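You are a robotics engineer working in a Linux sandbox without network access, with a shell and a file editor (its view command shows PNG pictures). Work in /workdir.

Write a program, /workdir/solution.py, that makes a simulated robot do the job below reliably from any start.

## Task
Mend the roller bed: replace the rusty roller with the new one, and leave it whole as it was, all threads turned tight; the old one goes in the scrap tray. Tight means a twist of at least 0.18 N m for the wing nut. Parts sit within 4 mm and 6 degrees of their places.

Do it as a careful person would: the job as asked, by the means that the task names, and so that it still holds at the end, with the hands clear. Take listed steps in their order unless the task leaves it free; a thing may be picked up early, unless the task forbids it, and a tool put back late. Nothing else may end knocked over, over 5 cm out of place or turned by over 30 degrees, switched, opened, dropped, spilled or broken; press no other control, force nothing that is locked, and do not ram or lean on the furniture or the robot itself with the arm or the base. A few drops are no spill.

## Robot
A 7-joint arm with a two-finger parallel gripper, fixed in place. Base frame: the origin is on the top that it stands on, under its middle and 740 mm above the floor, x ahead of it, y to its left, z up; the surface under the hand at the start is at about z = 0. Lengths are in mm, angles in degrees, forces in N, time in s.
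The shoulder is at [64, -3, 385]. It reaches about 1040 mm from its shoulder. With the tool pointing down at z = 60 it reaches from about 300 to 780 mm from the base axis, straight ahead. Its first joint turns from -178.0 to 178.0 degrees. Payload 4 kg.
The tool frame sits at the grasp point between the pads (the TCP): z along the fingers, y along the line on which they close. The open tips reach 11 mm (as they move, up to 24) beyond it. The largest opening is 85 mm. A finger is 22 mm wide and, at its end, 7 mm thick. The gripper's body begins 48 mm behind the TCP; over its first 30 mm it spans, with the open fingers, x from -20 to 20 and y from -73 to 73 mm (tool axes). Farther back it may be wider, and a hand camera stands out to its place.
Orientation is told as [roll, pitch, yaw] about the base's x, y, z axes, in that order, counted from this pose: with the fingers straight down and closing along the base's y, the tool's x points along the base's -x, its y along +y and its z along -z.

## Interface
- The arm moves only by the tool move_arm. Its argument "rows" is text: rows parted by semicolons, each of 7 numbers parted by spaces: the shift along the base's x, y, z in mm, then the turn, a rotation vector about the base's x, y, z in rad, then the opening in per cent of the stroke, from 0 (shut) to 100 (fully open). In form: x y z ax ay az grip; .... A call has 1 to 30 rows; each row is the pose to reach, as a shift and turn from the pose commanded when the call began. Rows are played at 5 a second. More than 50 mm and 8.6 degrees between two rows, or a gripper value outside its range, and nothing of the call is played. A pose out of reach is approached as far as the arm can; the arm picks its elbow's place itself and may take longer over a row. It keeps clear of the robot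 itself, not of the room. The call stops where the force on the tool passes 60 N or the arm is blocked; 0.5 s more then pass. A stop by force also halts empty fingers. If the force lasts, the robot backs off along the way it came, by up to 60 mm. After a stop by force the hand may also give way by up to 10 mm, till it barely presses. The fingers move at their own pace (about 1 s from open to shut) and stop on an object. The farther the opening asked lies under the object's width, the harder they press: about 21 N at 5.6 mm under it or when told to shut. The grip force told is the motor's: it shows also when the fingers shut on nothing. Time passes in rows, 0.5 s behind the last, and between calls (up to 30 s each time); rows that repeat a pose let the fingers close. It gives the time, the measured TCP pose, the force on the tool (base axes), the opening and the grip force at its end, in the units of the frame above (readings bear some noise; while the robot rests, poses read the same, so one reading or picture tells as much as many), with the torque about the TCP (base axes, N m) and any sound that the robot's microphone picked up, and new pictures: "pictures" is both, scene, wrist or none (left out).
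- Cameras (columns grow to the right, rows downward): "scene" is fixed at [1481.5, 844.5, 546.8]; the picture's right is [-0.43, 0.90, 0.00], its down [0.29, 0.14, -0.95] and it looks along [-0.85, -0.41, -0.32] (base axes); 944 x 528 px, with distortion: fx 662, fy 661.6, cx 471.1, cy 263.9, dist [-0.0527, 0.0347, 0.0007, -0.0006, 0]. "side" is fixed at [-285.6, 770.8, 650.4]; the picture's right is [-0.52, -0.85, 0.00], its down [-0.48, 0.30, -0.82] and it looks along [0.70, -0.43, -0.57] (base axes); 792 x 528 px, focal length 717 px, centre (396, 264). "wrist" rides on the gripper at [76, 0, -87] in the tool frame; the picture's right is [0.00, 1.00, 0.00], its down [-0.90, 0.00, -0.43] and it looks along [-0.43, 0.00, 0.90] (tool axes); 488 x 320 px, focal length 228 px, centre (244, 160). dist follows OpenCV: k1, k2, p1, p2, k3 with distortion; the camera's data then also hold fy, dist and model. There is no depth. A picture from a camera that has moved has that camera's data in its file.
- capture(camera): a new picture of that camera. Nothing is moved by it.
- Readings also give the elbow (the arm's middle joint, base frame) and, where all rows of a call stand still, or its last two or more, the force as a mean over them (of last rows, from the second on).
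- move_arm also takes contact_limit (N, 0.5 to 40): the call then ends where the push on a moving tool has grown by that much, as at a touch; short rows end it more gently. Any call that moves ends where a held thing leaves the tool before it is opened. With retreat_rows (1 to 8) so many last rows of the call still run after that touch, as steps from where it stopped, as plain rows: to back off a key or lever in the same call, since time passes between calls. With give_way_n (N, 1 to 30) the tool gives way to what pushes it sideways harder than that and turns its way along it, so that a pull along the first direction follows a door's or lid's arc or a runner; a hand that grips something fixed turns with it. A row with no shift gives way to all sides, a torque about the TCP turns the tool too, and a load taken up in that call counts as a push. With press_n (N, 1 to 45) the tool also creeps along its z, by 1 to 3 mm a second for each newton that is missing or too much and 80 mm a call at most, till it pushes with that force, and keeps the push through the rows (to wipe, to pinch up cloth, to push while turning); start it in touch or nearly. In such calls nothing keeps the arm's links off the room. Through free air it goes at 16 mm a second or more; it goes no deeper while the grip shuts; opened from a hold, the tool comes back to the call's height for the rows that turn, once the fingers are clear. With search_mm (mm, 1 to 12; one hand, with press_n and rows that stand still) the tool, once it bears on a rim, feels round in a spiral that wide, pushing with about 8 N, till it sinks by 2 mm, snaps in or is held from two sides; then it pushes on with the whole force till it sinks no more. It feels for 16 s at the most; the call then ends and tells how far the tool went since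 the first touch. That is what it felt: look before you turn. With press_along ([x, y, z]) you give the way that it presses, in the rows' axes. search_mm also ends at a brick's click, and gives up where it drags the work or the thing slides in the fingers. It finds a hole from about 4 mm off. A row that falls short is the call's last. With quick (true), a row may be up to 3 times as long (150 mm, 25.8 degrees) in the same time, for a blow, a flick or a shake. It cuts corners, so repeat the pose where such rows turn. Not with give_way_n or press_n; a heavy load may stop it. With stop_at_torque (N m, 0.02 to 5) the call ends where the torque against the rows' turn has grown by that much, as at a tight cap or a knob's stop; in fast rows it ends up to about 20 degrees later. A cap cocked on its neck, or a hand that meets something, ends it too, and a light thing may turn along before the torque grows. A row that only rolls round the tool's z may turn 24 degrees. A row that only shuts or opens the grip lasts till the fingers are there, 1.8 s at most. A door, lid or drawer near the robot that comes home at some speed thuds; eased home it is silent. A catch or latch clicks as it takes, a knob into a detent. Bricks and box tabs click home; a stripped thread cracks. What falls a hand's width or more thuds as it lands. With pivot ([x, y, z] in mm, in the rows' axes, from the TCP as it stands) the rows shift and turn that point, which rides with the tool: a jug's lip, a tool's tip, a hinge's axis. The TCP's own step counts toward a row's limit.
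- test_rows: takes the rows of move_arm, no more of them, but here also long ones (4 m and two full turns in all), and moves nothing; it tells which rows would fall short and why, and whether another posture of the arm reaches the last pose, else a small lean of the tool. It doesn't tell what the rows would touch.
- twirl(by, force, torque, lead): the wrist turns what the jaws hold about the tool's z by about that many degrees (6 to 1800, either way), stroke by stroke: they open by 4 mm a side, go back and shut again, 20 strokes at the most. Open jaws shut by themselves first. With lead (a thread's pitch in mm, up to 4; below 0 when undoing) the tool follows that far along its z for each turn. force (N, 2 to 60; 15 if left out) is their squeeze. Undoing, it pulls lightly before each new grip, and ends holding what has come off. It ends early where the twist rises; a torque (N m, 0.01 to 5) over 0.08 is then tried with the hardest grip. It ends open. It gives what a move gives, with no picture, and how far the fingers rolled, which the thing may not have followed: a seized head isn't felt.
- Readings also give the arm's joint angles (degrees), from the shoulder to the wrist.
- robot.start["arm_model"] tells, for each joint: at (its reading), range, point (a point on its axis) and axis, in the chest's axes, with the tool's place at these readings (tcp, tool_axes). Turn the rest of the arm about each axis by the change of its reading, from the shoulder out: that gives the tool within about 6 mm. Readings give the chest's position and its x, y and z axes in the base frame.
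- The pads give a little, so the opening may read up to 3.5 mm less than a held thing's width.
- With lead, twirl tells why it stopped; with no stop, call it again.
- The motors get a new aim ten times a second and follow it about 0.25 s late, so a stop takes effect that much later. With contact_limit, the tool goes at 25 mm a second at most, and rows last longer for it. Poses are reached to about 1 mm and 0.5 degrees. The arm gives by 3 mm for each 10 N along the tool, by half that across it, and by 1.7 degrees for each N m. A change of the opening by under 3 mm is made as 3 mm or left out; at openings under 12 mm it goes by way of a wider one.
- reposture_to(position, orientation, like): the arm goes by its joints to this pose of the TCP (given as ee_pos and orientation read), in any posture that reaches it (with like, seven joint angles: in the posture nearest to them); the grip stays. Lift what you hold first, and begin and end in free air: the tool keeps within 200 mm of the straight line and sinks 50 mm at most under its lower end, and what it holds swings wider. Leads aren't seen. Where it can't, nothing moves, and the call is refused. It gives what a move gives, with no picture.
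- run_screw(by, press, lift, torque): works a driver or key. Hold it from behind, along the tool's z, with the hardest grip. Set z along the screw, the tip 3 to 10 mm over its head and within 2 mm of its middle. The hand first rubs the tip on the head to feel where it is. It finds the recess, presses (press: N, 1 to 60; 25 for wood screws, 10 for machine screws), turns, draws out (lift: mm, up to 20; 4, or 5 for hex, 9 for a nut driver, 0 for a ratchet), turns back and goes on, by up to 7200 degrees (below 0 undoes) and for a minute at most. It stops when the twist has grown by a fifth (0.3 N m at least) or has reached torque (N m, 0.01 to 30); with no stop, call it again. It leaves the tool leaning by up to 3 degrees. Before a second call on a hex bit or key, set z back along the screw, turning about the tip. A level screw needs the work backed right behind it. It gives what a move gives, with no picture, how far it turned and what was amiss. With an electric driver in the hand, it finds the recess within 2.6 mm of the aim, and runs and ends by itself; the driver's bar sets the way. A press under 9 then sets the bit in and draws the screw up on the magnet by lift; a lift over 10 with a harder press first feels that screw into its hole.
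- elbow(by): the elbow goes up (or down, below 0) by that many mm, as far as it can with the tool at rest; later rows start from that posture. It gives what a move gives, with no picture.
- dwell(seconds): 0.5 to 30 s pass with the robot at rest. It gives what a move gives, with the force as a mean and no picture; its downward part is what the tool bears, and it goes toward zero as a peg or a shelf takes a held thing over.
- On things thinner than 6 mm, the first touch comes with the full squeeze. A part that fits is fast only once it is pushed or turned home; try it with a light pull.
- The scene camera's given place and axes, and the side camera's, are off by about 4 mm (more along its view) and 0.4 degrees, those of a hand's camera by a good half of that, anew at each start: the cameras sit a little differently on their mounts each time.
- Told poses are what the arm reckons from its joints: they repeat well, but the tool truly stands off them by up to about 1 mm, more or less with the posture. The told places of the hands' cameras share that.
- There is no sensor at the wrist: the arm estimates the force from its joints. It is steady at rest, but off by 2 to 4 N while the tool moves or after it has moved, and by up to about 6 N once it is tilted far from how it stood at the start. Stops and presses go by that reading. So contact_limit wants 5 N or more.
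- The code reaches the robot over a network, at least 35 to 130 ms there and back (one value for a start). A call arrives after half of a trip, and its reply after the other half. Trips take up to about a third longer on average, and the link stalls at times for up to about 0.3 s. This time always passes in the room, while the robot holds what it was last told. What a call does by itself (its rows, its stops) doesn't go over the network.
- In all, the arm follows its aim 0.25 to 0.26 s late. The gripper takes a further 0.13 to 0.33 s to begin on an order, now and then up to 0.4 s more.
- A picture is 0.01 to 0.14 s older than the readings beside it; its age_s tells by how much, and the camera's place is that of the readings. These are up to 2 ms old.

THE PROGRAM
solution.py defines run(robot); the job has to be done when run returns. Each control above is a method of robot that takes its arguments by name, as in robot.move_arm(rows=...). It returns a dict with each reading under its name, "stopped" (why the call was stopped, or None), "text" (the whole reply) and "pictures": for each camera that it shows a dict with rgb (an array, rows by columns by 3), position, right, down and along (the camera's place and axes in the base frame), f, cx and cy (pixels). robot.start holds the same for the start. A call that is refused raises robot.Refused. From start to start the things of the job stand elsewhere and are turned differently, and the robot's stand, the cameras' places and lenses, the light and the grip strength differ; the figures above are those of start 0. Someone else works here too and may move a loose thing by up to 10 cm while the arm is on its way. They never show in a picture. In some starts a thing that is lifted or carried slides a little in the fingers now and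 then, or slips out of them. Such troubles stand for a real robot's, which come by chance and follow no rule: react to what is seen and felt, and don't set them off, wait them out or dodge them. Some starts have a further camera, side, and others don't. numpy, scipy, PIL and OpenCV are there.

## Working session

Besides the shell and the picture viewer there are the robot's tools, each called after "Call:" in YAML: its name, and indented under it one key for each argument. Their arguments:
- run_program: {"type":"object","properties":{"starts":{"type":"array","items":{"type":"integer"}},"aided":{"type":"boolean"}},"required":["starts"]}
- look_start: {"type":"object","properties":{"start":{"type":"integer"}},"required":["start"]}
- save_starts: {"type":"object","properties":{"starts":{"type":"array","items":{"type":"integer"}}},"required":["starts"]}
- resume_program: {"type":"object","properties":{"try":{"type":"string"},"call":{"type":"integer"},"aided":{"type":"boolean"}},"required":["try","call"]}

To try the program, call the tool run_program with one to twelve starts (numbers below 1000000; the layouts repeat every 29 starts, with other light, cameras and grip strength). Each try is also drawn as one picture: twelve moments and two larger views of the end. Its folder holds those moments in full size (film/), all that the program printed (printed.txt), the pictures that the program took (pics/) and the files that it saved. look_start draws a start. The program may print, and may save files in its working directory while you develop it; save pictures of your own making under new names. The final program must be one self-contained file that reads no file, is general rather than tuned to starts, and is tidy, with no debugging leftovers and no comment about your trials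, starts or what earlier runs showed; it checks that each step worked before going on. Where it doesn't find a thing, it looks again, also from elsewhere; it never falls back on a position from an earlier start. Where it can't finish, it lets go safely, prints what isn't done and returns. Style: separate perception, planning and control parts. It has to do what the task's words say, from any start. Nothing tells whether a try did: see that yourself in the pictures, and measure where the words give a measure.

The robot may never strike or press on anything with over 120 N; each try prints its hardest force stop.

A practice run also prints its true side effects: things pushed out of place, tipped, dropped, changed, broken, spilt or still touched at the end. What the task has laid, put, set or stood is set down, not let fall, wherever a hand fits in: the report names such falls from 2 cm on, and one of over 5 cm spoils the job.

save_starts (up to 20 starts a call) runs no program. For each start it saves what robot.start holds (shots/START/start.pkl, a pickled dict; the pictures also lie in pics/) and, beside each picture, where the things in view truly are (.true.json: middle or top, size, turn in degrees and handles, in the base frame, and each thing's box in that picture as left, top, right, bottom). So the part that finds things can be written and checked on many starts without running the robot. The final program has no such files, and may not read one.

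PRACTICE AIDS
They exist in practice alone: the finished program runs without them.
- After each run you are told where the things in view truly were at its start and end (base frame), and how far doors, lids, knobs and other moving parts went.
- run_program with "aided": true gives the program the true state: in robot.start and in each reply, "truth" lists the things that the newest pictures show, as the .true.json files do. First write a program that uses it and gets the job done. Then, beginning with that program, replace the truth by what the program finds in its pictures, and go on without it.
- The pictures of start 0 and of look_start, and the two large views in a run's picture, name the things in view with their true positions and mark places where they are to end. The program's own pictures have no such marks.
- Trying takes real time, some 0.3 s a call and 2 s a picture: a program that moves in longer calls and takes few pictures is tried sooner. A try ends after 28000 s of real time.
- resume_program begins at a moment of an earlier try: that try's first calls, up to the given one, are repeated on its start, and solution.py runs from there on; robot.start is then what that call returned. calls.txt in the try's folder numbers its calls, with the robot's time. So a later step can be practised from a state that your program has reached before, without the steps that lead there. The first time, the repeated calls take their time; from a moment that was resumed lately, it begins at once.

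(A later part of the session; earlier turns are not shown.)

View /workdir/v/a.png

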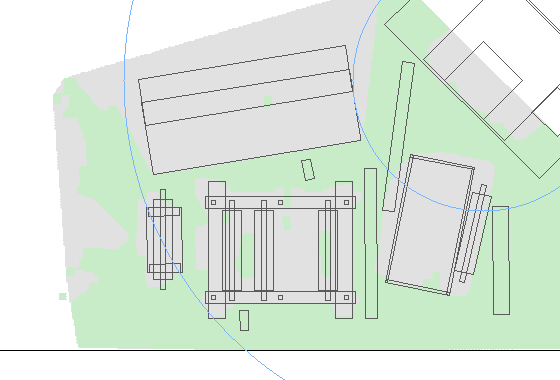

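```bash
cd /workdir && ls && wc -l src/*.py && cat build.sh && cat flip.sh && cat dev_flip.py
```

```text
base.py
build.sh
dev.py
dev_break.py
dev_data.py
dev_drop.py
dev_flip.py
dev_survey.py
dev_topple.py
dev_toss.py
drop.sh
e1.py
ed.py
flip.sh
lib.py
logs.py
mont.py
pics
runs
shots
solution.py
src
src_v1
src_v2
src_v3
src_v4
start0
t1.py
t10.py
t11.py
t12.py
t13.py
t14.py
t15.py
t16.py
t17.py
t18.py
t19.py
t2.py
t20.py
t21.py
t22.py
t23.py
t24.py
t25.py
t26.py
t27.py
t28.py
t29.py
t3.py
t30.py
t31.py
t32.py
t33.py
t34.py
t35.py
t36.py
t37.py
t38.py
t39.py
t4.py
t40.py
t41.py
t42.py
t43.py
t43b.py
t44.py
t45.py
t46.py
t5.py
t6.py
t7.py
t8.py
t9.py
topple.sh
toss.sh
unused.py
util.py
v
worlds.py
wp.py
   191 src/00_head.py
   297 src/05_shapes.py
   114 src/10_view.py
   104 src/11_fit.py
   212 src/12_find.py
   575 src/20_plan.py
   136 src/30_control.py
   302 src/40_hand.py
   159 src/45_nuts.py
   242 src/50_job.py
  2332 total
#!/bin/bash
cd /workdir; if [ "$1" = dev ]; then cat src/*.py dev.py > solution.py; else cat src/*.py > solution.py; fi
python3 -m pyflakes solution.py 2>/dev/null; python3 -c "import ast;ast.parse(open('solution.py').read())"; wc -l solution.py
#!/bin/bash
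./build.sh dev >/dev/null; echo "FLIPS, WALL = $1, $2" >> solution.py; cat dev_flip.py >> solution.py

# ---- turn the bridge feet up; lay the roller against the tray (development) ----
_R = np.random.default_rng(); _steps = Job.steps
def _steps2(self):
    S = _steps(self); w, arm, world = self.worker, self.arm, self.world
    def toss(th):
        w.take(th, lambda hold: 0.0)
        edge, room, obs = world.bench.edge, world.bench.room_map(world.boxes(th)), world.obstacles(th)
        for _ in range(20000):
            p = world.bed(_R.uniform((-400, -200, 0), (400, 200, 0)))
            if world.bench.at(edge, p[None])[0] < 70 or world.bench.at(room, p[None])[0] < 25: continue
            up = Pose.flat(p[0], p[1], _R.uniform(0, 360)) @ w.hold.inverse()
            t = up.turned('x', _R.choice([-1, 1]) * 52)
            if th.kind.upright and (t @ w.hold @ th.kind.standing).tilt < 100: continue
            body = hand_boxes(arm.width + 16) + moved(th.kind.boxes, w.hold)
            t = t.raised(3 - min(b.points()[:, 2].min() for b in moved(body, t)))
            if strain(t) + strain(t.raised(70)) + strain(up.raised(110)) < np.inf and Solids(body).gap(t, obs) > 2 and Solids(body).gap(t.raised(50), obs) > 10 and leaning_cost(world, t, obs) < 30 and Solids(th.kind.boxes).gap(up @ w.hold, Solids(world.boxes(th))) > 15: break
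        else: raise Trouble('no toss place')
        w.travel(t); arm.set_opening(arm.width + 10); w.release(); arm.move(drawn_back(t)); arm.move(arm.aim.raised(70))
        th.lost = True; _S['ev'].append('TOSS')
    def flip(th):
        toss(th); w.locate(th)
        if th.kind.upright and not th.kind.upturned: toss(th)
    def wall(th):
        w.take(th, lambda hold: 0.0); obs = world.obstacles(th)
        for x, side, f in itertools.product((0, -40, 40, -80, 80), (1, -1), (0, 180)):
            pose = self.tray.pose @ Pose.flat(x, side * 86, f, 19); t = (pose @ w.hold.inverse()).raised(36)
            if strain(t) < np.inf and strain(t.raised(45)) < np.inf and Solids(w.riding()).gap(t, obs) > 0 and Solids(ROLLER_BOXES).gap(pose, Solids(world.boxes(th))) > 0 and world.bench.at(world.bench.edge, pose.p[None])[0] > 50: break
        else: raise Trouble('no wall place')
        w.travel(t.raised(45)); arm.move(t); w.let_go(); th.lost = True; _S['ev'].append('WALL')
    return S[:3] + [('flip', self.bridge, flip), ('again', self.bridge, self.remove)] * FLIPS + (S[3:5] + [('wall', self.rusty, wall)] + S[5:6]) * WALL
Job.steps = _steps2
```

```bash
cd /workdir && cat src/50_job.py
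```

```text
# ======================================================================================
# The job
# ======================================================================================

class Job:
    """Takes stock and does the steps in their order."""

    def __init__(self, robot):
        self.arm, self.world = Arm(robot), World()
        self.worker = Worker(self.arm, self.world)
        self.nuts, self.guides = [], []
        self.bridge = self.rusty = self.new = self.tray = None

    # ---- taking stock ----

    def overview(self, point, angle):
        """A view from high over a point, or None if the arm cannot get there."""
        arm = self.arm
        outward = unit((point - SHOULDER) * (1, 1, 0))
        radius = np.clip(np.linalg.norm((point - SHOULDER)[:2]), 330, 630)
        tool = hand_down(SHOULDER + radius * outward, bearing(point) + angle).at_height(HIGH_UP)
        if not arm.rise_to(HIGH_UP):
            return None
        if not arm.follow(arc(arm.aim, tool, 45)):
            try:
                arm.reposture(tool)
            except Blocked:
                return None
        arm.settle()
        return arm.look()

    def first_sight_of_bed(self):
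        arm = self.arm
        views = [View(picture) for picture in arm.robot.start["pictures"].values()]
        for _ in range(2):
            places = [pose.p for pose in spot_bed(views)[:3]]
            places += [SHOULDER + turn("z", swing) @ (arm.aim.p - SHOULDER) for swing in (0, -25, 25)]
            for place in places:
                view = self.overview(place, 0)
                bed = view and find_bed(view)
                if bed:
                    return bed
            views = arm.fixed_views()
        raise Trouble("the roller bed is nowhere to be seen")

    def find_around_bed(self, views, kind, needed):
        """A thing that stands around the bed; if it is needed and not in the views, look from other places."""
        bed, known = self.world.bed, self.world.boxes()

        def seek(some, centre, radius, least=SURE):
            return search([view.behind(known) for view in some], kind, centre, radius, least)

        pose = seek(views, bed.p, 560 if kind is TRAY else 460)
        if needed:
            for x, (y, angle) in itertools.product((330, -330), ((120, 90), (-80, -90))):
                view = None if pose else self.overview(bed((x, y, 0)), angle)
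                if view:
                    views.append(view)
                    pose = seek(views[::-1], bed((x, y, 0)), 330)
            pose = pose or seek(views, bed.p, 560, FAINT)
            if pose is None:
                raise Trouble(f"the {kind.name} is nowhere to be seen")
        return pose and Thing(kind, pose)

    def survey(self):
        """Find the bed and all around it, and plan where the parts that come off will wait."""
        arm, world = self.arm, self.world
        arm.set_opening(Arm.STROKE)
        arm.rise_to(HIGH_UP)
        arm.unwind()
        bed = self.first_sight_of_bed()
        views = [view for view in (self.overview(bed.p, angle) for angle in (-95, 0, 95)) if view]
        bed, arm.mount = calibrate(views, bed)
        self.take_stock(views, bed)
        for nut, angle in zip(self.nuts, (70, -70)):
            self.worker.travel(hand_down(nut.pose.p + (0, 0, 60), bearing(nut.pose.p) + angle))
            views.append(arm.look())
        bed, arm.mount = calibrate(views, bed)
        self.take_stock(views, bed)
        self.look_over_tray(views)
        world.bench = Bench(views, bed)
        plan_waiting(world, self.guides + [self.bridge], self.nuts)

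    def look_over_tray(self, views):
        """From the side the tray shows only its far rims, and those may be hidden; from above it shows both ends."""
        tray, known = self.tray, self.world.boxes(self.tray)
        above = self.worker.look_from(tray.pose.p, 290, tray.pose.yaw + 90, tray)
        if above:
            tray.pose = search([above] + [view.behind(known) for view in views], TRAY, tray.pose.p, 150) or tray.pose

    def take_stock(self, views, bed):
        def part(kind, x, y, yaw, z):
            seat = bed @ Pose.flat(x, y, yaw, z)
            return Thing(kind, seat, seat)

        world, slot = self.world, find_rusty_slot(views, bed)
        self.nuts = [part(NUT, 0, y, 0, BRIDGE_TOP) for y in (-RAIL_Y, RAIL_Y)]
        self.guides = [part(GUIDE, 0, y, 0, RAIL_TOP) for y in (-RAIL_Y, RAIL_Y)]
        self.bridge, self.rusty = part(BRIDGE, 0, 0, 90, GUIDE_TOP), part(RUSTY_ROLLER, slot, 0, 90, SLOT_Z)
        world.bed, world.things = bed, self.nuts + self.guides + [self.bridge, self.rusty]
        world.fixed = STAND_BOXES + moved(FRAME_BOXES, bed)
        world.fixed += [box for x in SLOTS_X if x != slot for box in part(NEW_ROLLER, x, 0, 90, SLOT_Z).boxes]
        found = {}
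        for kind in (LEAFLET, TRAY, NEW_ROLLER, REST):
            found[kind] = self.find_around_bed(views, kind, needed=kind in (TRAY, NEW_ROLLER))
            world.things += [found[kind]] if found[kind] else []
        self.tray, self.new = found[TRAY], found[NEW_ROLLER]
        self.new.seat = self.rusty.seat
        if found[LEAFLET]:      # the guide beside it goes first, which leaves the bed's open side to the hand
            self.guides.sort(key=lambda guide: guide.seat.distance(found[LEAFLET].pose))
        if not found[REST] and self.new.pose.p[2] > ROLLER_RADIUS + 4:
            world.things.append(Thing(REST, self.new.pose.at_height(0)))

    # ---- the steps ----

    def persist(self, thing, step):
        """Do a step till it has worked. After a setback, first find the thing again and stand it up."""
        worker, setback = self.worker, None
        for _ in range(14):
            try:
                if worker.held:
                    worker.park()
                worker.mend_posture()
                if thing.lost and not (thing.kind is NUT and NutTurner(worker, thing).felt_on_stud()):
                    worker.locate(thing)
                if thing.kind.upright:
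                    worker.stand_up(thing)
                else:
                    step(thing)
                    return
            except Setback as latest:
                setback = latest
                worker.back_off()
        raise Trouble(setback or f"the {thing.kind.name} does not stand up")

    def setting_cost(self, thing, goal):
        return lambda hold: plan_setting(self.world, thing, hold, goal)[0] if goal else 0.0

    def remove(self, thing):
        if thing.parking and thing.pose.near(thing.parking, 20, 45 if thing.kind is NUT else 5):
            return
        if thing.kind is NUT and on_stud(thing):
            NutTurner(self.worker, thing).undo()
        else:
            self.worker.take(thing, self.setting_cost(thing, thing.parking))
        self.worker.park()

    def in_tray(self, pose):
        ends = self.tray.pose.local(pose(grid((-ROLLER_BODY / 2, ROLLER_BODY / 2), [0], [0])))
        return bool(np.all(np.abs(ends) < np.multiply(TRAY_SIZE, (0.5, 0.5, 0.9))))

    def scrap(self, roller):
        if not self.in_tray(roller.pose):
            self.worker.take(roller, lambda hold: plan_scrapping(self.world, roller, hold, self.tray)[0])
            self.lay_in_tray(roller)
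            roller.pose = self.worker.see_again(roller)
            if not self.in_tray(roller.pose):
                raise Lost(roller)

    def lay_in_tray(self, roller):
        arm, worker, tray = self.arm, self.worker, self.tray
        for _ in range(4):
            _, pose = plan_scrapping(self.world, roller, worker.hold, tray)
            if pose is None:
                break
            worker.travel((pose @ worker.hold.inverse()).raised(HOVER))
            seen = recheck([worker.look_for(tray)], TRAY, tray.pose)
            if seen and seen.near(tray.pose, 4, 2):
                worker.inspect()
                tool = pose @ worker.hold.inverse()
                worker.feel(tool, worker.TOUCH)
                if arm.pose.p[2] > tool.p[2] + 2:
                    worker.feel(tool, worker.TOUCH)
                worker.inspect()
                if worker.held_pose.near(level(roller.kind, pose), 7, 5):
                    worker.let_go(spare=8)
                    roller.pose = level(roller.kind, pose).at_height(TRAY_FLOOR + ROLLER_RADIUS)
                    return
                worker.feel(tool.raised(HOVER), worker.PULL)
            if seen:
                tray.pose = seen
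            else:
                worker.locate(tray)
        raise Setback("the rusty roller could not be laid in the tray")

    def fit(self, thing):
        worker = self.worker
        if not thing.seated:
            worker.take(thing, self.setting_cost(thing, thing.seat))
            worker.insert()
            if not worker.in_seat(thing, worker.see_again(thing)):
                raise Lost(thing)
        thing.pose, thing.parking = thing.seat, None

    def fasten(self, nut):
        turner = NutTurner(self.worker, nut)
        turner.put_on()
        turner.tighten()
        nut.parking = None

    def steps(self):
        """What is to be done, in order: (in words, thing, step)."""
        return ([("take off a wing nut", nut, self.remove) for nut in self.nuts]
                + [("take off the bridge", self.bridge, self.remove)]
                + [("take off a side guide", guide, self.remove) for guide in self.guides]
                + [("lay the rusty roller in the scrap tray", self.rusty, self.scrap),
                   ("fit the new roller", self.new, self.fit)]
                + [("put back a side guide", guide, self.fit) for guide in self.guides]
                + [("put back the bridge", self.bridge, self.fit)]
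                + [("turn a wing nut on and tight", nut, self.fasten) for nut in self.nuts])

    def withdraw(self):
        """Set down what is held, open the fingers and take the hand up and clear."""
        arm, worker = self.arm, self.worker
        try:
            if worker.held:
                worker.park()
        except Trouble:
            arm.feel(arm.aim.at_height(NUT.grip[2]), worker.TOUCH)
        worker.held = None
        worker.back_off()
        arm.rise_to(260)

    def run(self):
        to_do = [("find the things and mend the bed",)]
        try:
            self.survey()
            to_do = self.steps()
            while to_do:
                self.persist(*to_do[0][1:])
                to_do.pop(0)
        except Trouble as trouble:
            print(f"Stopped: {trouble}. Not done: " + "; ".join(step[0] for step in to_do) + ".")
        else:
            print("The roller bed is mended.")
        self.withdraw()


def run(robot):
    Job(robot).run()
```

```bash
cd /workdir && cat src/40_hand.py src/45_nuts.py
```

```text
# ======================================================================================
# Skills: looking, taking and putting
# ======================================================================================

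class Worker:
    """Handles things with the arm, checks each step and keeps the world up to date."""

    TOUCH, PUSH, PULL = 8.0, 12.0, 25.0
    NUDGES = [(0, 0, 0), (0, 0, 0), (0.9, 0, 0), (-0.9, 0, 0), (0, 0.9, 0), (0, -0.9, 0), (0, 0, 0.5), (0, 0, -0.5),
              (1.8, 0, 0), (-1.8, 0, 0), (0, 1.8, 0), (0, -1.8, 0)]

    def __init__(self, arm, world):
        self.arm, self.world = arm, world
        self.held = self.hold = self.held_width = None

    # ---- moving ----

    @property
    def held_pose(self):
        return level(self.held.kind, self.arm.pose @ self.hold)

    def riding(self):
        return hand_boxes(self.arm.width) + (moved(self.held.kind.boxes, self.hold) if self.held else [])

    def take_hold(self, thing, hold):
        """Note that the fingers have shut on a thing, which lies at `hold` in the tool's frame."""
        self.held, self.hold, self.held_width = thing, hold, min(thing.kind.width, self.arm.width)

    def release(self):
        """Note that the held thing is out of the hand, and lies on the bench under it."""
        thing, pose = self.held, self.held_pose
        thing.pose, self.held = Pose.flat(*pose.p[:2], pose.yaw, thing.kind.lying_z), None
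        return thing

    def check_hold(self):
        if self.held and self.arm.width < max(self.held_width - 5, 1.5):
            raise Lost(self.release())

    def travel(self, target):
        for leg in plan_route(self.world, self.held, self.arm.aim, target, self.riding()):
            arrived = self.arm.follow(leg)
            self.check_hold()
            if not arrived:
                raise Blocked("the hand did not get through")
            self.arm.settle()
            if may_flip_wrist(self.arm.aim) and may_flip_wrist(target):
                self.arm.raise_elbow(12)
            elif leans(self.arm.aim):
                self.arm.raise_elbow(35)

    def mend_posture(self):
        """Undo a flip of the wrist, high over all things."""
        arm = self.arm
        if arm.wrist_flipped:
            arm.move(arm.aim.turned("z", arm.joints[6] - np.clip(arm.joints[6], -145, 145)))
            self.travel(within_reach(straightened(arm.aim).at_height(HIGH_UP)))
        if arm.wrist_flipped:
            arm.raise_elbow(35)
            arm.reposture(arm.pose)

    def feel(self, target, force):
        arrived = self.arm.feel(target, force)
        self.check_hold()
        return arrived

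    def back_off(self):
        """Draw the hand back from what it is at; if it is not carrying anything, it opens first."""
        arm = self.arm
        if not self.held and arm.opening == 0:
            arm.set_opening(min(arm.width + 12, Arm.STROKE))
        arm.feel(within_reach(arm.aim.raised(HOVER) if self.held else arm.aim.backed(HOVER)), self.PULL)

    # ---- looking ----

    def look_for(self, thing):
        """A view that heeds what all else that is known hides."""
        view = self.arm.look().behind(self.world.boxes(thing, self.held))
        self.check_hold()
        return view.behind(moved(self.held.kind.boxes, self.held_pose), wholly=True) if self.held else view

    def look_from(self, point, distance, heading, thing):
        """A view of a point from about this distance, or None if the hand cannot get there."""
        tool = plan_look(point, distance, heading, self.riding(), self.world.obstacles(self.held))
        if tool is None:
            return None
        try:
            self.travel(tool)
        except Blocked:
            self.mend_posture()
            return None
        return self.look_for(thing)

    def locate(self, thing):
        """Find a thing that is not where it was: from above that place, from higher up, then from all around."""
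        kind, last, others = thing.kind.upright or thing.kind, thing.pose, Solids(self.world.boxes(thing))
        first, close, spread = (190, 110, 20) if kind is NUT else (280, 190, 60)
        looks = [(last.p * (1, 1, 0), first, 170), (last.p * (1, 1, 0), 330, 300)]
        looks += [(self.world.bed(offset), first + 30, 220) for offset in grid((0, -260, 260), (-130, 190), [0])]
        if not self.held:
            self.arm.set_opening(Arm.STROKE)
        best = Sighting(FAINT, None, None)
        for point, distance, radius in looks:
            view = self.look_from(point, distance, last.yaw + 90, thing)
            seen = view and search_fallen([view], kind, point, radius, others)
            if seen and seen.quality > FAINT:
                views = [self.look_from(seen.pose.p, close, seen.pose.yaw + angle, thing) for angle in (90, 30)]
                seen = search_fallen([other for other in views if other] + [view], kind, seen.pose.p, spread, others)
                best = seen if seen and seen.quality > best.quality else best
            if best.quality > SURE:
                break
        if best.pose is None:
            raise Trouble(f"the {kind.name} is nowhere to be seen")
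        turned = best.kind.symmetric and abs(wrap(best.pose.yaw - last.yaw)) > 90
        thing.kind, thing.pose, thing.lost = best.kind, level(best.kind, best.pose.turned("z", 180 * turned)), False
        if thing.seat and self.in_seat(thing, thing.pose):
            thing.pose = thing.seat

    @staticmethod
    def in_seat(thing, pose):
        pose = level(thing.kind, pose.turned("z", 180 * (abs(wrap(pose.yaw - thing.seat.yaw)) > 90)))
        return pose.near(thing.seat, 5 if thing.kind.round else 3.5, 4)

    def inspect(self):
        """See how the held thing lies in the fingers now. False if that is not clear; a Setback if it has tilted far."""
        kind, view = self.held.kind, self.arm.look()
        self.check_hold()
        hold = None if kind.upright else find_in_hand(view, self.arm.pose, kind, self.hold)
        before, self.hold = self.hold, hold or self.hold
        if not kind.small and before.angle(self.hold) > 14:
            raise Setback(f"the {kind.name} has tilted in the fingers")
        return hold is not None

    # ---- taking ----

    def still_there(self, thing, grip, distance):
        """Look at a thing that is about to be taken, and correct the grip if it lies nearly as expected."""
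        if thing.seated:
            return True
        seen = recheck([self.look_for(thing)], thing.kind, grip.pose)
        if seen is None or not seen.near(grip.pose, distance, 30 if thing.kind.small else 6):
            return False
        grip.pose, thing.pose = seen, level(thing.kind, seen)
        return True

    def close_on(self, thing, grip):
        """Bring the hand to a grip, making sure that the thing is there, and shut the fingers; returns their width."""
        arm = self.arm
        arm.set_opening(grip.opening)
        self.travel(grip.tool.backed(HOVER))
        if not self.still_there(thing, grip, 7):
            raise Lost(thing)
        thing.tried += (grip.tool,)
        arm.move(grip.tool.backed(HOVER - 10))
        arm.feel(grip.tool, self.PUSH)
        if arm.pose.distance(grip.tool) > 3.5 or not self.still_there(thing, grip, 4):
            raise Lost(thing)
        return arm.set_opening(0)

    def get_free(self, thing):
        """Carry or draw a thing that lies awkwardly into the open, if there is a way; it is then to be found anew."""
        arm, grip = self.arm, plan_any_grip(self.world, thing)
        end = grip and plan_freeing(self.world, thing, grip)
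        if end is None:
            return
        if self.close_on(thing, grip) > 2:
            self.take_hold(thing, arm.pose.inverse() @ grip.pose)
            if not can_lift(thing, grip):
                self.feel(arm.aim.raised(3), self.PULL)
                self.feel(end.raised(3), self.PULL)
            elif self.feel(arm.aim.raised(HOVER), self.PULL):
                self.travel(end.raised(HOVER))
            self.touch_down(arm.aim.at_height(end.p[2]))
            self.release()
        raise Lost(thing)

    def take(self, thing, onward):
        """Grip a thing and lift it clear. `onward(hold)` is the cost of what is to follow."""
        grip = plan_grip(self.world, thing, onward)
        if grip is None or under_stand(thing.kind, thing.pose):
            self.get_free(thing)
        if grip is None:
            raise Trouble(f"the hand cannot get at the {thing.kind.name}")
        if abs(self.close_on(thing, grip) - thing.kind.width) > 3:
            raise Lost(thing)
        self.take_hold(thing, self.arm.pose.inverse() @ grip.pose)
        self.inspect()
        self.lift()
        thing.tried = ()

    def lift(self):
        thing, start = self.held, self.arm.aim
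        height, thing.pose = free_height(self.world, thing, thing.pose), copy.copy(thing.pose)
        for x, y, _ in self.NUDGES:
            if self.feel(start.shifted((x, y, height)), self.PULL):
                if not self.inspect():
                    self.feel(within_reach(self.arm.aim.raised(15)), self.PULL)
                return
            self.arm.move(self.arm.aim.raised(-2))
        self.arm.feel(start, self.TOUCH)
        self.held = None
        raise Lost(thing)

    # ---- putting ----

    def let_go(self, spare=10.0):
        """Open the fingers a little and draw the hand back; returns the pose in which the thing was left."""
        pose, thing = self.held_pose, self.release()
        self.arm.set_opening(thing.kind.width + spare)
        self.arm.move(within_reach(self.arm.aim.backed(HOVER)))
        return pose

    def hover_over(self, goal, height):
        """Bring the held thing over a goal; returns the pose, alike to the goal, that it is to take, or None."""
        _, pose = plan_setting(self.world, self.held, self.hold, goal)
        if pose:
            self.travel((pose @ self.hold.inverse()).raised(height))
        return pose

    def touch_down(self, tool):
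        """Lower the hand to about a pose, till it meets something."""
        for _ in range(3):
            if self.feel(tool.raised(-4), self.TOUCH) or self.arm.pose.p[2] < tool.p[2] + 1.5:
                return

    def park(self):
        """Set the held thing down on a free place of the bench."""
        thing = self.held
        if thing.parking and Solids(thing.kind.boxes).gap(thing.parking, Solids(self.world.boxes(thing))) < 4:
            thing.parking = None
        for _ in range(4):
            thing.parking = thing.parking or plan_parking(self.world, thing, self.held_pose, [(0, self.hold)])[1]
            if thing.parking is None:
                break
            pose = self.hover_over(thing.parking, HOVER)
            if pose:
                self.inspect()
                tool = pose @ self.hold.inverse()
                self.arm.move(tool.raised(HOVER - 5))
                self.touch_down(tool)
                self.inspect()
                if self.held_pose.p[2] < pose.p[2] + (12 if thing.kind.small else 5):
                    self.let_go()
                    return
                self.feel(tool.raised(HOVER), self.PULL)
                self.world.blocked += moved(thing.kind.boxes, thing.parking)
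            thing.parking = None
        raise Trouble(f"the {thing.kind.name} could not be set down")

    def stand_up(self, thing):
        """Take a part that lies on its side, lean the hand and let the part tip onto its foot."""
        arm, kind = self.arm, thing.kind
        self.take(thing, lambda hold: tipping_cost(kind, hold))
        if tipping_cost(kind, self.hold) == np.inf:
            thing.parking = None
            self.park()
            return
        plan = plan_tipping(self.world, thing, self.hold)
        if plan is None:
            raise Trouble(f"there is no room to stand the {kind.name} up")
        place, tool = plan
        self.travel(tool.raised(HOVER))
        if kind.small:
            self.feel(tool, self.TOUCH)
        else:
            self.touch_down(tool)
        self.release()
        thing.kind, thing.pose = kind.upright, place
        arm.set_opening(kind.width + 7)
        arm.feel(drawn_back(arm.aim).raised(2), self.PULL)
        arm.feel(arm.aim.raised(HOVER), self.PULL)
        self.locate(thing)

    def insert(self):
        """Lower the held part into its seat on the bed and let it go there."""
        thing = self.held
        height = above = free_height(self.world, thing, thing.seat)
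        pose = self.hover_over(thing.seat, height + 3)
        if pose is None:
            raise Setback(f"the {thing.kind.name} cannot be fitted as it is held")
        for x, y, yaw in self.NUDGES:
            self.inspect()
            tool = (pose @ Pose.flat(x, y, yaw)) @ self.hold.inverse()
            self.feel(tool.raised(above), self.PULL)
            self.feel(tool.raised(-4), self.PUSH)
            self.inspect()
            above = self.held_pose.p[2] - pose.p[2]
            if above < 2.5:
                thing.pose = self.let_go()
                return
            above += 4
            self.feel(self.arm.aim.raised(4), self.PULL)
        self.feel((pose @ self.hold.inverse()).raised(height - HOVER), self.PULL)
        raise Setback(f"the {thing.kind.name} does not go into its seat")

    def see_again(self, thing):
        """Where a thing that has just been let go is seen to lie."""
        pose, quality = fit_edges([self.arm.look()], thing.kind.outline, thing.pose, (4, 4, 4, 0, 2, 2))
        if quality < 0.55:
            raise Lost(thing)
        return pose


# ======================================================================================
# Skills: the wing nuts
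# ======================================================================================

def on_stud(nut):
    return nut.pose.distance(nut.seat) < THREAD_TOP - BRIDGE_TOP + 1


class NutTurner:
    """Turns a wing nut on its stud in half turns of the wrist, gripping the hub along the wings."""

    SWING, OPENING = 90.0, 50.0
    THREAD_ANGLE = 360 * (THREAD_TOP - BRIDGE_TOP) / PITCH
    AIMED_TWIST, LEAST_TWIST = 0.6, 0.35

    def __init__(self, worker, nut):
        self.worker, self.arm, self.nut = worker, worker.arm, nut

    def tool_at(self, angle, foot):
        """The tool at a wrist angle, on the nut with its foot at this height."""
        stud = self.nut.seat.p
        return hand_down((stud[0], stud[1], max(foot, stud[2]) + NUT.grip[2]), bearing(stud) + angle)

    def grip(self):
        if not 13 < self.arm.set_opening(0) < NUT_SIZE[0] + 3:
            raise Lost(self.nut)

    def reach(self):
        """Come down on the nut on its stud and grip it."""
        arm, worker, foot = self.arm, self.worker, self.nut.pose.p[2]
        arm.set_opening(self.OPENING)
        worker.travel(self.tool_at(0, foot).raised(HOVER))
        wings = find_wings(arm.look(), self.nut.pose)
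        tool = self.tool_at(wrap(wings - bearing(self.nut.seat.p) + 10, 180) - 10, foot)
        worker.travel(tool.raised(HOVER))
        arm.feel(tool, worker.PUSH)
        if arm.pose.distance(tool) > 3.5:
            raise Blocked("the fingers do not get down to the wing nut")
        self.grip()

    def felt_on_stud(self):
        """Whether a nut that was lost over its stud has fallen onto it."""
        nut, last = self.nut, self.nut.pose
        if np.linalg.norm((last.p - nut.seat.p)[:2]) > 25:
            return False
        try:
            nut.pose, nut.lost = nut.seat.at_height(THREAD_TOP), False
            self.reach()
        except Setback:
            nut.pose, nut.lost = last, True
        self.worker.back_off()
        return not nut.lost

    def regrip(self, angle, foot):
        """Let go, turn the wrist back to an angle and take the nut again."""
        self.worker.held = None
        self.arm.set_opening(self.OPENING)
        if self.arm.aim.tilt < 179:
            self.arm.move(self.tool_at(wrist_angle(self.arm.aim), foot))
        if self.arm.roll(angle - wrist_angle(self.arm.aim)):
            self.arm.settle()
        self.arm.move(self.tool_at(angle, foot))
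        self.grip()

    def rises(self):
        """Whether the nut follows a light pull; if it does not, the hand goes back down."""
        arm, aim, before = self.arm, self.arm.aim, self.arm.pose.p[2]
        for pull in (3, 5.5, 8):
            arm.move(aim.raised(pull))
            if arm.pose.p[2] - before > 1.5:
                return True
            if arm.lift < -4:
                break
        arm.move(aim)
        return False

    def undo(self):
        """Turn the nut off its thread and lift it off the stud."""
        arm, foot = self.arm, self.nut.pose.p[2]
        self.reach()
        for stroke in range(int(2 * self.THREAD_ANGLE / 180)):
            angle = self.SWING - wrist_angle(arm.aim)
            if not arm.roll(angle, PITCH * angle / 360, step=20 if stroke else 10, stop_at_torque=2.0):
                raise Trouble("the wing nut is seized") if abs(arm.twist) > 1 else Setback("the wing nut slips in the fingers")
            foot = min(foot + PITCH * angle / 360, THREAD_TOP)
            self.nut.pose = self.nut.seat.at_height(foot)
            if foot > THREAD_TOP - 2.3 and self.rises() and self.lift_off():
                return
            self.regrip(-self.SWING, foot)
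        raise Trouble("the wing nut does not come off")

    def lift_off(self):
        worker, aim = self.worker, self.arm.aim
        worker.take_hold(self.nut, usual_hold(NUT))
        if worker.feel(aim.at_height(STUD_TOP + 12 + NUT.grip[2]), worker.PUSH):
            return True
        self.arm.move(aim.raised(-3))
        return False

    def bring(self):
        """Take the nut, from the bench or where it lies loose on its stud, and hold it over the thread."""
        worker = self.worker
        if on_stud(self.nut):
            self.reach()
            worker.take_hold(self.nut, usual_hold(NUT))
            return
        worker.take(self.nut, lambda hold: 0.0)
        heading = (self.tool_at(self.SWING, THREAD_TOP) @ worker.hold).yaw
        if not worker.hover_over(Pose.flat(*self.nut.seat.p[:2], heading, THREAD_TOP), STUD_TOP + 12 - THREAD_TOP):
            raise Setback("the wing nut cannot be put on as it is held")

    def swing_to(self, angle, sink=0.0):
        """Turn the hand about the stud."""
        start, shares = self.arm.aim, np.linspace(0, 1, 25)[1:]
        by = angle - wrist_angle(start)
        if abs(by) > 20:
            self.arm.follow([start.swung(self.nut.seat.p, turn("z", by * t)).raised(-sink * t) for t in shares], stop_at_torque=0.6)
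        self.worker.check_hold()

    def put_on(self):
        """Feel the nut down onto its thread and turn it till the thread has caught."""
        arm, worker = self.arm, self.worker
        self.bring()
        for _ in range(3):
            self.swing_to(self.SWING)
            tool = arm.aim.raised(THREAD_TOP - worker.held_pose.p[2])
            worker.feel(tool.raised(-3), worker.TOUCH)
            if arm.pose.p[2] > tool.p[2] + 2:
                worker.feel(arm.aim.raised(-4), worker.TOUCH)
            if arm.pose.p[2] > tool.p[2] + 3.5:
                arm.seek_hole(worker.TOUCH, 6)
            self.swing_to(-self.SWING, sink=PITCH)
            if not self.rises():
                worker.held, self.nut.pose = None, self.nut.seat.at_height(THREAD_TOP)
                return
        raise Setback("the wing nut does not catch the thread")

    def tighten(self):
        """Turn a nut that has caught down the thread till it is tight."""
        arm, turned = self.arm, 90.0
        while turned < 2 * self.THREAD_ANGLE:
            self.regrip(self.SWING, THREAD_TOP - PITCH * turned / 360)
            step = 20 if turned < 0.8 * self.THREAD_ANGLE else 8
            arm.roll(-2 * self.SWING, -PITCH / 2, step, stop_at_torque=0.45)
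            while arm.twist < self.AIMED_TWIST and wrist_angle(arm.aim) > 3 - self.SWING:
                arm.roll(-6 if arm.twist < 0.25 else -3)
            turned += self.SWING - wrist_angle(arm.aim)
            if arm.twist >= self.AIMED_TWIST:
                held_against = arm.twist
                arm.set_opening(self.OPENING)
                if held_against - arm.twist > self.LEAST_TWIST:
                    arm.move(arm.aim.raised(HOVER))
                    if turned < 0.7 * self.THREAD_ANGLE:
                        raise Trouble("the wing nut jams before it is down")
                    self.nut.pose = self.nut.seat
                    return
        raise Trouble("the wing nut does not get tight")
```

```bash
cd /workdir && sed -n 1,300p src/20_plan.py
```

```text
# ======================================================================================
# Planning: reach, room and paths
# ======================================================================================

TOOL_DOWN = np.diag([-1.0, 1.0, -1.0])
SHOULDER, UPPER_ARM, FOREARM, WRIST_TO_TCP = np.array([60.0, 0.0, 385.0]), 420.0, 314.0, 309.5
EASY_REACH, MOST_REACH, MOST_WRIST_ANGLE, MOST_LEAN = 700.0, 722.0, 135.0, 64.0
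FAR_OUT = 730.0         # beyond this the arm brakes badly on its way down
HOVER, HIGH_UP = 45.0, 370.0
MOST_OFF_MIDDLE = 55.0  # a part that is held farther from its middle swings down in the fingers


def bearing(point):
    return float(np.degrees(np.arctan2(point[1] - SHOULDER[1], point[0] - SHOULDER[0])))


def hand_down(point, heading):
    """The tool pointing down, with its camera side toward `heading`."""
    return Pose(point, turn("z", heading + 180) @ TOOL_DOWN)


def wrist_angle(tool):
    """About how far the last joint stands from the middle of its range."""
    return wrap(tool.yaw - bearing(tool.p))


def wrist_place(tool):
    """Where the wrist is as seen from the shoulder, and how near the robot's body lets it come there."""
    wrist = tool.backed(WRIST_TO_TCP).p
    return wrist - SHOULDER, float(np.interp(bearing(wrist), (45, 115, 150, 180), (262, 330, 330, 300)))


def wrist_joints(tool):
    """How the wrist stands while the elbow is up: its roll, its bend and the turn of the hand."""
    wrist = wrist_place(tool)[0]
    reach = np.linalg.norm(wrist)
    fold = np.arccos(np.clip((reach ** 2 + FOREARM ** 2 - UPPER_ARM ** 2) / (2 * reach * FOREARM), -1, 1))
    slope = np.degrees(np.arctan2(np.hypot(*wrist[:2]), -wrist[2]) - fold)
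    R = (turn("z", bearing(wrist + SHOULDER)) @ turn("y", -slope) @ hand_down(wrist, 0).R).T @ tool.R
    return np.degrees([np.arctan2(R[1, 2], -R[0, 2]), np.arccos(np.clip(R[2, 2], -1, 1)), np.arctan2(R[2, 1], R[2, 0])])


def straightened(tool):
    """The hand brought upright by the shortest turn."""
    axis = np.cross(tool.R[:, 2], (0, 0, -1))
    return tool.swung(tool.p, Rotation.from_rotvec(axis / np.sinc(1 - tool.tilt / 180)).as_matrix())


def strain(tool):
    """How hard a pose is for the arm: 0 if easy, infinite if it is out of reach."""
    wrist, least = wrist_place(tool)
    reach, out, angle = np.linalg.norm(wrist), np.hypot(*wrist[:2]), abs(wrist_angle(tool))
    if out < least or reach > MOST_REACH or angle > MOST_WRIST_ANGLE:
        return np.inf
    return 0.5 * max(0.0, reach - EASY_REACH) + 0.3 * max(0.0, least + 30 - out) + 0.5 * max(0.0, angle - 100)


def leans(tool):
    """Whether the hand leans so far that the arm, left to itself, would drop its elbow."""
    return tool.tilt < 160


def may_flip_wrist(tool):
    """Low near the base the wrist passes through its straight position; with the elbow aside it comes out flipped."""
    return np.hypot(*wrist_place(tool)[0][:2]) < 440 and tool.p[2] < 200


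def within_reach(tool):
    """A pose, shifted in or out as far as the arm needs."""
    wrist, least = wrist_place(tool)
    out = np.hypot(*wrist[:2])
    wanted = np.clip(out, least - 5, np.sqrt(max((MOST_REACH + 5) ** 2 - wrist[2] ** 2, least ** 2)))
    return tool.shifted(wrist * (1, 1, 0) * (wanted / out - 1))


SIGHT_LINE = Solids([Box((-3, -3, 15), (3, 3, 115), Pose((0, 0, 12), turn("y", 142)))])     # from the pads to the camera
FOREARM_ROOM = Solids([Box.standing(170, 170, 100)])                                        # over the wrist


class World:
    """What is known of the work place."""

    def __init__(self):
        self.bed = self.bench = None
        self.fixed, self.things, self.blocked = list(STAND_BOXES), [], []

    def boxes(self, *without):
        return self.fixed + [box for thing in self.things if thing not in without for box in thing.boxes]

    def leeway(self, points):
        """How far points lie within the strip along the bed that the wrist keeps to. Tall things may stand behind the bench."""
        return 340 - np.abs(self.bed.local(points)[..., 1])

    def obstacles(self, *without):
        """All that the hand has to keep clear of, the bench top included."""
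        return Solids(self.boxes(*without) + [Box.standing(4000, 4000, 0, foot=-100)])

    def room_map(self, boxes):
        """For each cell of the bench, how far it lies from the boxes and from the bed as a whole."""
        return self.bench.room_map(boxes + moved([Box.standing(GUIDE_SIZE[0], 2 * RAIL_Y, RAIL_TOP)], self.bed))

    def hazard_map(self, thing):
        """For each cell, the cost of carrying a thing a mm over it: least over bare bench far from its edge."""
        over_others, bounce = (8.0, 70.0) if thing.kind.small else (2.0, 130.0)
        return 1 + over_others * (self.room_map(self.boxes(thing)) < 20) + 8 * ramp(self.bench.edge, bounce, 20)


def line(start, end, step=30.0):
    """Poses along a straight move."""
    count = int(max(1, np.ceil(start.distance(end) / step), np.ceil(start.angle(end) / 7)))
    return [start.toward(end, k / count) for k in range(1, count + 1)]


def arc(start, end, step=30.0, bulge=0.0):
    """Poses along a move around the shoulder that turns the wrist the way its range allows."""
    swing = wrap(bearing(end.p) - bearing(start.p))
    spin = swing + wrist_angle(end) - wrist_angle(start)

    def swung(pose, around, about):
        return Pose(SHOULDER + turn("z", around) @ (pose.p - SHOULDER), turn("z", about) @ pose.R)

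    rest = swung(end, -swing, -spin)
    radius = max(np.linalg.norm((pose.p - SHOULDER)[:2]) for pose in (start, end))
    length = np.hypot(start.distance(rest), np.radians(swing) * radius) + 2.5 * abs(bulge)
    count = int(max(1, np.ceil(length / step), np.ceil((abs(spin) + start.angle(rest)) / 7)))
    aside = bulge * np.cross((0, 0, 1), end.p - start.p) / max(start.distance(end), 100)
    return [within_reach(swung(start.toward(rest, t), swing * t, spin * t).shifted(aside * np.sin(np.pi * t)))
            for t in np.arange(1, count + 1) / count]


def sweep(start, end, step, bulge):
    """An arc; made with the hand upright if leaning would bend the wrist to its end, or near straight, where it flips."""
    poses = arc(start, end, step, bulge)
    if leans(start) or leans(end):
        bends = [wrist_joints(pose)[1] for pose in [start] + poses]
        if min(bends) < min(30, bends[0], bends[-1]) - 3 or max(bends) > max(110, bends[0], bends[-1]) + 3:
            first, last = straightened(start), straightened(end)
            poses = line(start, first) + arc(first, last, step, bulge) + line(last, end)
    return [within_reach(pose) for pose in poses]


def cheapest(options, *tests):
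    """Of (cost, option) pairs, the one whose cost is least when the tests have added theirs; (inf, None) if none will do.

    The tests are dear, so each is put only to the option that is the cheapest so far.
    """
    queue = [(cost, index, 0) for index, (cost, _) in enumerate(options)]
    heapq.heapify(queue)
    while queue and queue[0][0] < np.inf:
        cost, index, passed = queue[0]
        if passed == len(tests):
            return cost, options[index][1]
        heapq.heapreplace(queue, (cost + tests[passed](options[index][1]), index, passed + 1))
    return np.inf, None


def tightness(gap, least, easy):
    """The cost of a gap: 0 from `easy` on, infinite below `least`."""
    return np.inf if gap < least else 4.0 * max(0.0, easy - gap)


def plan_route(world, held, start, end, riding):
    """The legs of a low and free way from one pose to another: up, across and down; short ones if the hand leans far."""
    riding, obstacles, low = Solids(riding), world.obstacles(held), max(start.p[2], end.p[2])
    wanted = np.clip(min(riding.gap(start, obstacles), riding.gap(end, obstacles)) - 0.5, 4, 10)

    def across(height, bulge, step):
        return sweep(start.at_height(height), end.at_height(height), step, bulge)

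    def extra(way):
        poses = [within_reach(start.at_height(way[0]))] + across(*way, 12)
        return 10 * tightness(min(riding.gap(pose, obstacles) for pose in poses), 0, wanted)

    detours = {bulge: 0.5 * abs(bulge) for bulge in (0, -25, 25, -50, 50, -100, 100)}
    if held:
        hazard = world.hazard_map(held)
        for bulge in detours:
            points = np.array([pose.p for pose in [start.at_height(low)] + across(low, bulge, 12)])
            detours[bulge] += 0.3 * world.bench.at(hazard, points[1:]) @ np.linalg.norm(np.diff(points, axis=0), axis=1)
    _, way = cheapest([(rise + cost, (low + rise, bulge)) for rise in range(0, max(int(440 - low), 1), 10)
                       for bulge, cost in detours.items()], extra)
    if way is None:
        raise Blocked("there is no free way for the hand")
    top_start, top_end = start.at_height(way[0]), end.at_height(way[0])
    down = line(top_end, end, 30 if np.linalg.norm((end.p - SHOULDER)[:2]) < FAR_OUT else 6)
    legs = [(start, top_start, line(start, top_start)), (top_start, top_end, across(*way, 30)), (top_end, end, down)]
    legs = [[within_reach(pose) for pose in poses] for begin, finish, poses in legs if not begin.near(finish, 0.2, 0.1)]
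    if min(start.tilt, end.tilt) < 135:
        legs = [leg[i:i + 4] for leg in legs for i in range(0, len(leg), 4)]
    return legs


def free_height(world, thing, pose):
    """How far over a pose a thing is free of all else, such as a stud that runs through it."""
    body, obstacles = Solids(thing.kind.boxes), world.obstacles(thing)
    return next((height for height in np.arange(35.0, 140.0, 2.0) if body.gap(pose.raised(height), obstacles) > 5), HOVER)


def open_above(body, pose, obstacles):
    """Whether a body can come straight down to a pose."""
    return all(body.gap(pose.raised(height), obstacles) > 3 for height in (20, 45, 70, 95, 130))


def under_stand(kind, pose):
    """Whether a thing would catch under the plate of the robot's stand on its way up."""
    return Solids(kind.boxes).gap(pose.at_height(70), Solids(STAND_BOXES)) < 0


def plan_look(point, distance, heading, riding, obstacles):
    """A pose from which the hand camera sees a point, with the hand as near in line with `heading` as may be."""
    options, riding = [], Solids(riding)
    outward = turn("z", bearing(point))
    for spin, lean, more in itertools.product(range(-180, 180, 30), (0, -12, 12, -24, -36), (0, 40, 80, 130, 200)):
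        axes = outward @ turn("y", lean) @ outward.T @ hand_down(point, heading + spin).R
        tool = Pose(point, axes).backed(distance + more)
        options.append((0.2 * abs(wrap(spin, 180)) + 0.02 * abs(wrist_angle(tool)) + 2 * abs(lean) + 0.5 * more + strain(tool), tool))
    return cheapest(options, lambda tool: tightness(riding.gap(tool, obstacles), 12, 12))[1]


# ======================================================================================
# Planning: grips and places
# ======================================================================================

@dataclass
class Grip:
    """A way to take a thing: its pose, turned as its symmetry allows, and its pose in the tool's frame."""
    pose: Pose
    hold: Pose
    opening: float

    @property
    def tool(self):
        return self.pose @ self.hold.inverse()


def usual_hold(kind, flip=0, along=0.0, higher=0.0, pitch=0.0):
    """A thing's pose in the tool's frame; `flip` is 180 for the hand the other way round."""
    x, y, z = np.add(kind.grip, (along, 0, higher))
    return hand_down((-x if flip and kind.symmetric else x, y, z), flip).turned("y", pitch).inverse()


def leaning_holds(kind):
    """(cost, hold) for a toppled nut, with its wing tips in the lower corners of the pads.

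    The hand leans one way to take it, and ends leaning the other way when the nut is to stand.
    It can lean less far to its camera's side.
    """
    holds = []
    for cost, flip, way, last_lean in ((0, 180, 1, 42), (40, 0, -1, 55)):
        tool = hand_down((0, 0, 0), flip).turned("y", way * (kind.standing.tilt - release_tilt(kind) - last_lean))
        corner = np.array([-11.0 * way, 0, tip_reach(kind.width)])
        shift = -tool(corner + (3.5 * way, 0, -3.3))[0], 0, -tool(corner)[2]
        holds.append((cost, tool.shifted(shift).inverse()))
    return holds


def release_tilt(kind):
    """The tilt at which a toppled part is let go to stand up. One that is upside down gets only to its side in one go."""
    return max(30.0, kind.standing.tilt - (90 if kind.small else MOST_LEAN - 1))


def usual_opening(kind):
    return kind.width + (14 if kind.round else 18)


def rolled(kind, pose):
    """(cost, pose) for the poses of a thing that differ only by a roller's turn about its axis."""
    return [(1.5 * abs(roll), pose.turned("x", roll)) for roll in (range(-39, 40, 3) if kind.round else [0])]


def alike(kind, pose):
    """(cost, pose) for the poses in which a thing looks the same. Bars keep their way round if they can."""
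    flips = [(0, pose)] + [(250 if kind in (GUIDE, BRIDGE) else 10, pose.turned("z", 180))] * kind.symmetric
    return [(cost + more, other) for cost, flipped in flips for more, other in rolled(kind, flipped)]


def unrolled(pose):
    """A frame turned upright about its x."""
    return pose.turned("x", -np.degrees(np.arctan2(pose.R[2, 1], pose.R[2, 2])))


def level(kind, pose):
    """A thing's pose, without a roller's turn about its axis."""
    return unrolled(pose) if kind.round else pose


def hand_cost(tool, opening, obstacles):
    """The cost of bringing the open hand to a pose along its axis. Its boxes are generous, so at a pinch they may touch."""
    hand = Solids(hand_boxes(opening))
    room = min(hand.gap(tool.backed(back), obstacles) + 0.1 * back for back in (0, 15, 30, HOVER))
    return tightness(room, -2.5, 5.0) + 100 * max(0.0, 1.0 - room)


def pinching_cost(tool, width, obstacles):
    """Infinite if the fingers would catch something else as they shut on a thing of this width."""
    return tightness(Solids(finger_boxes(width)).gap(tool, obstacles), -2.5, -2.5)
```

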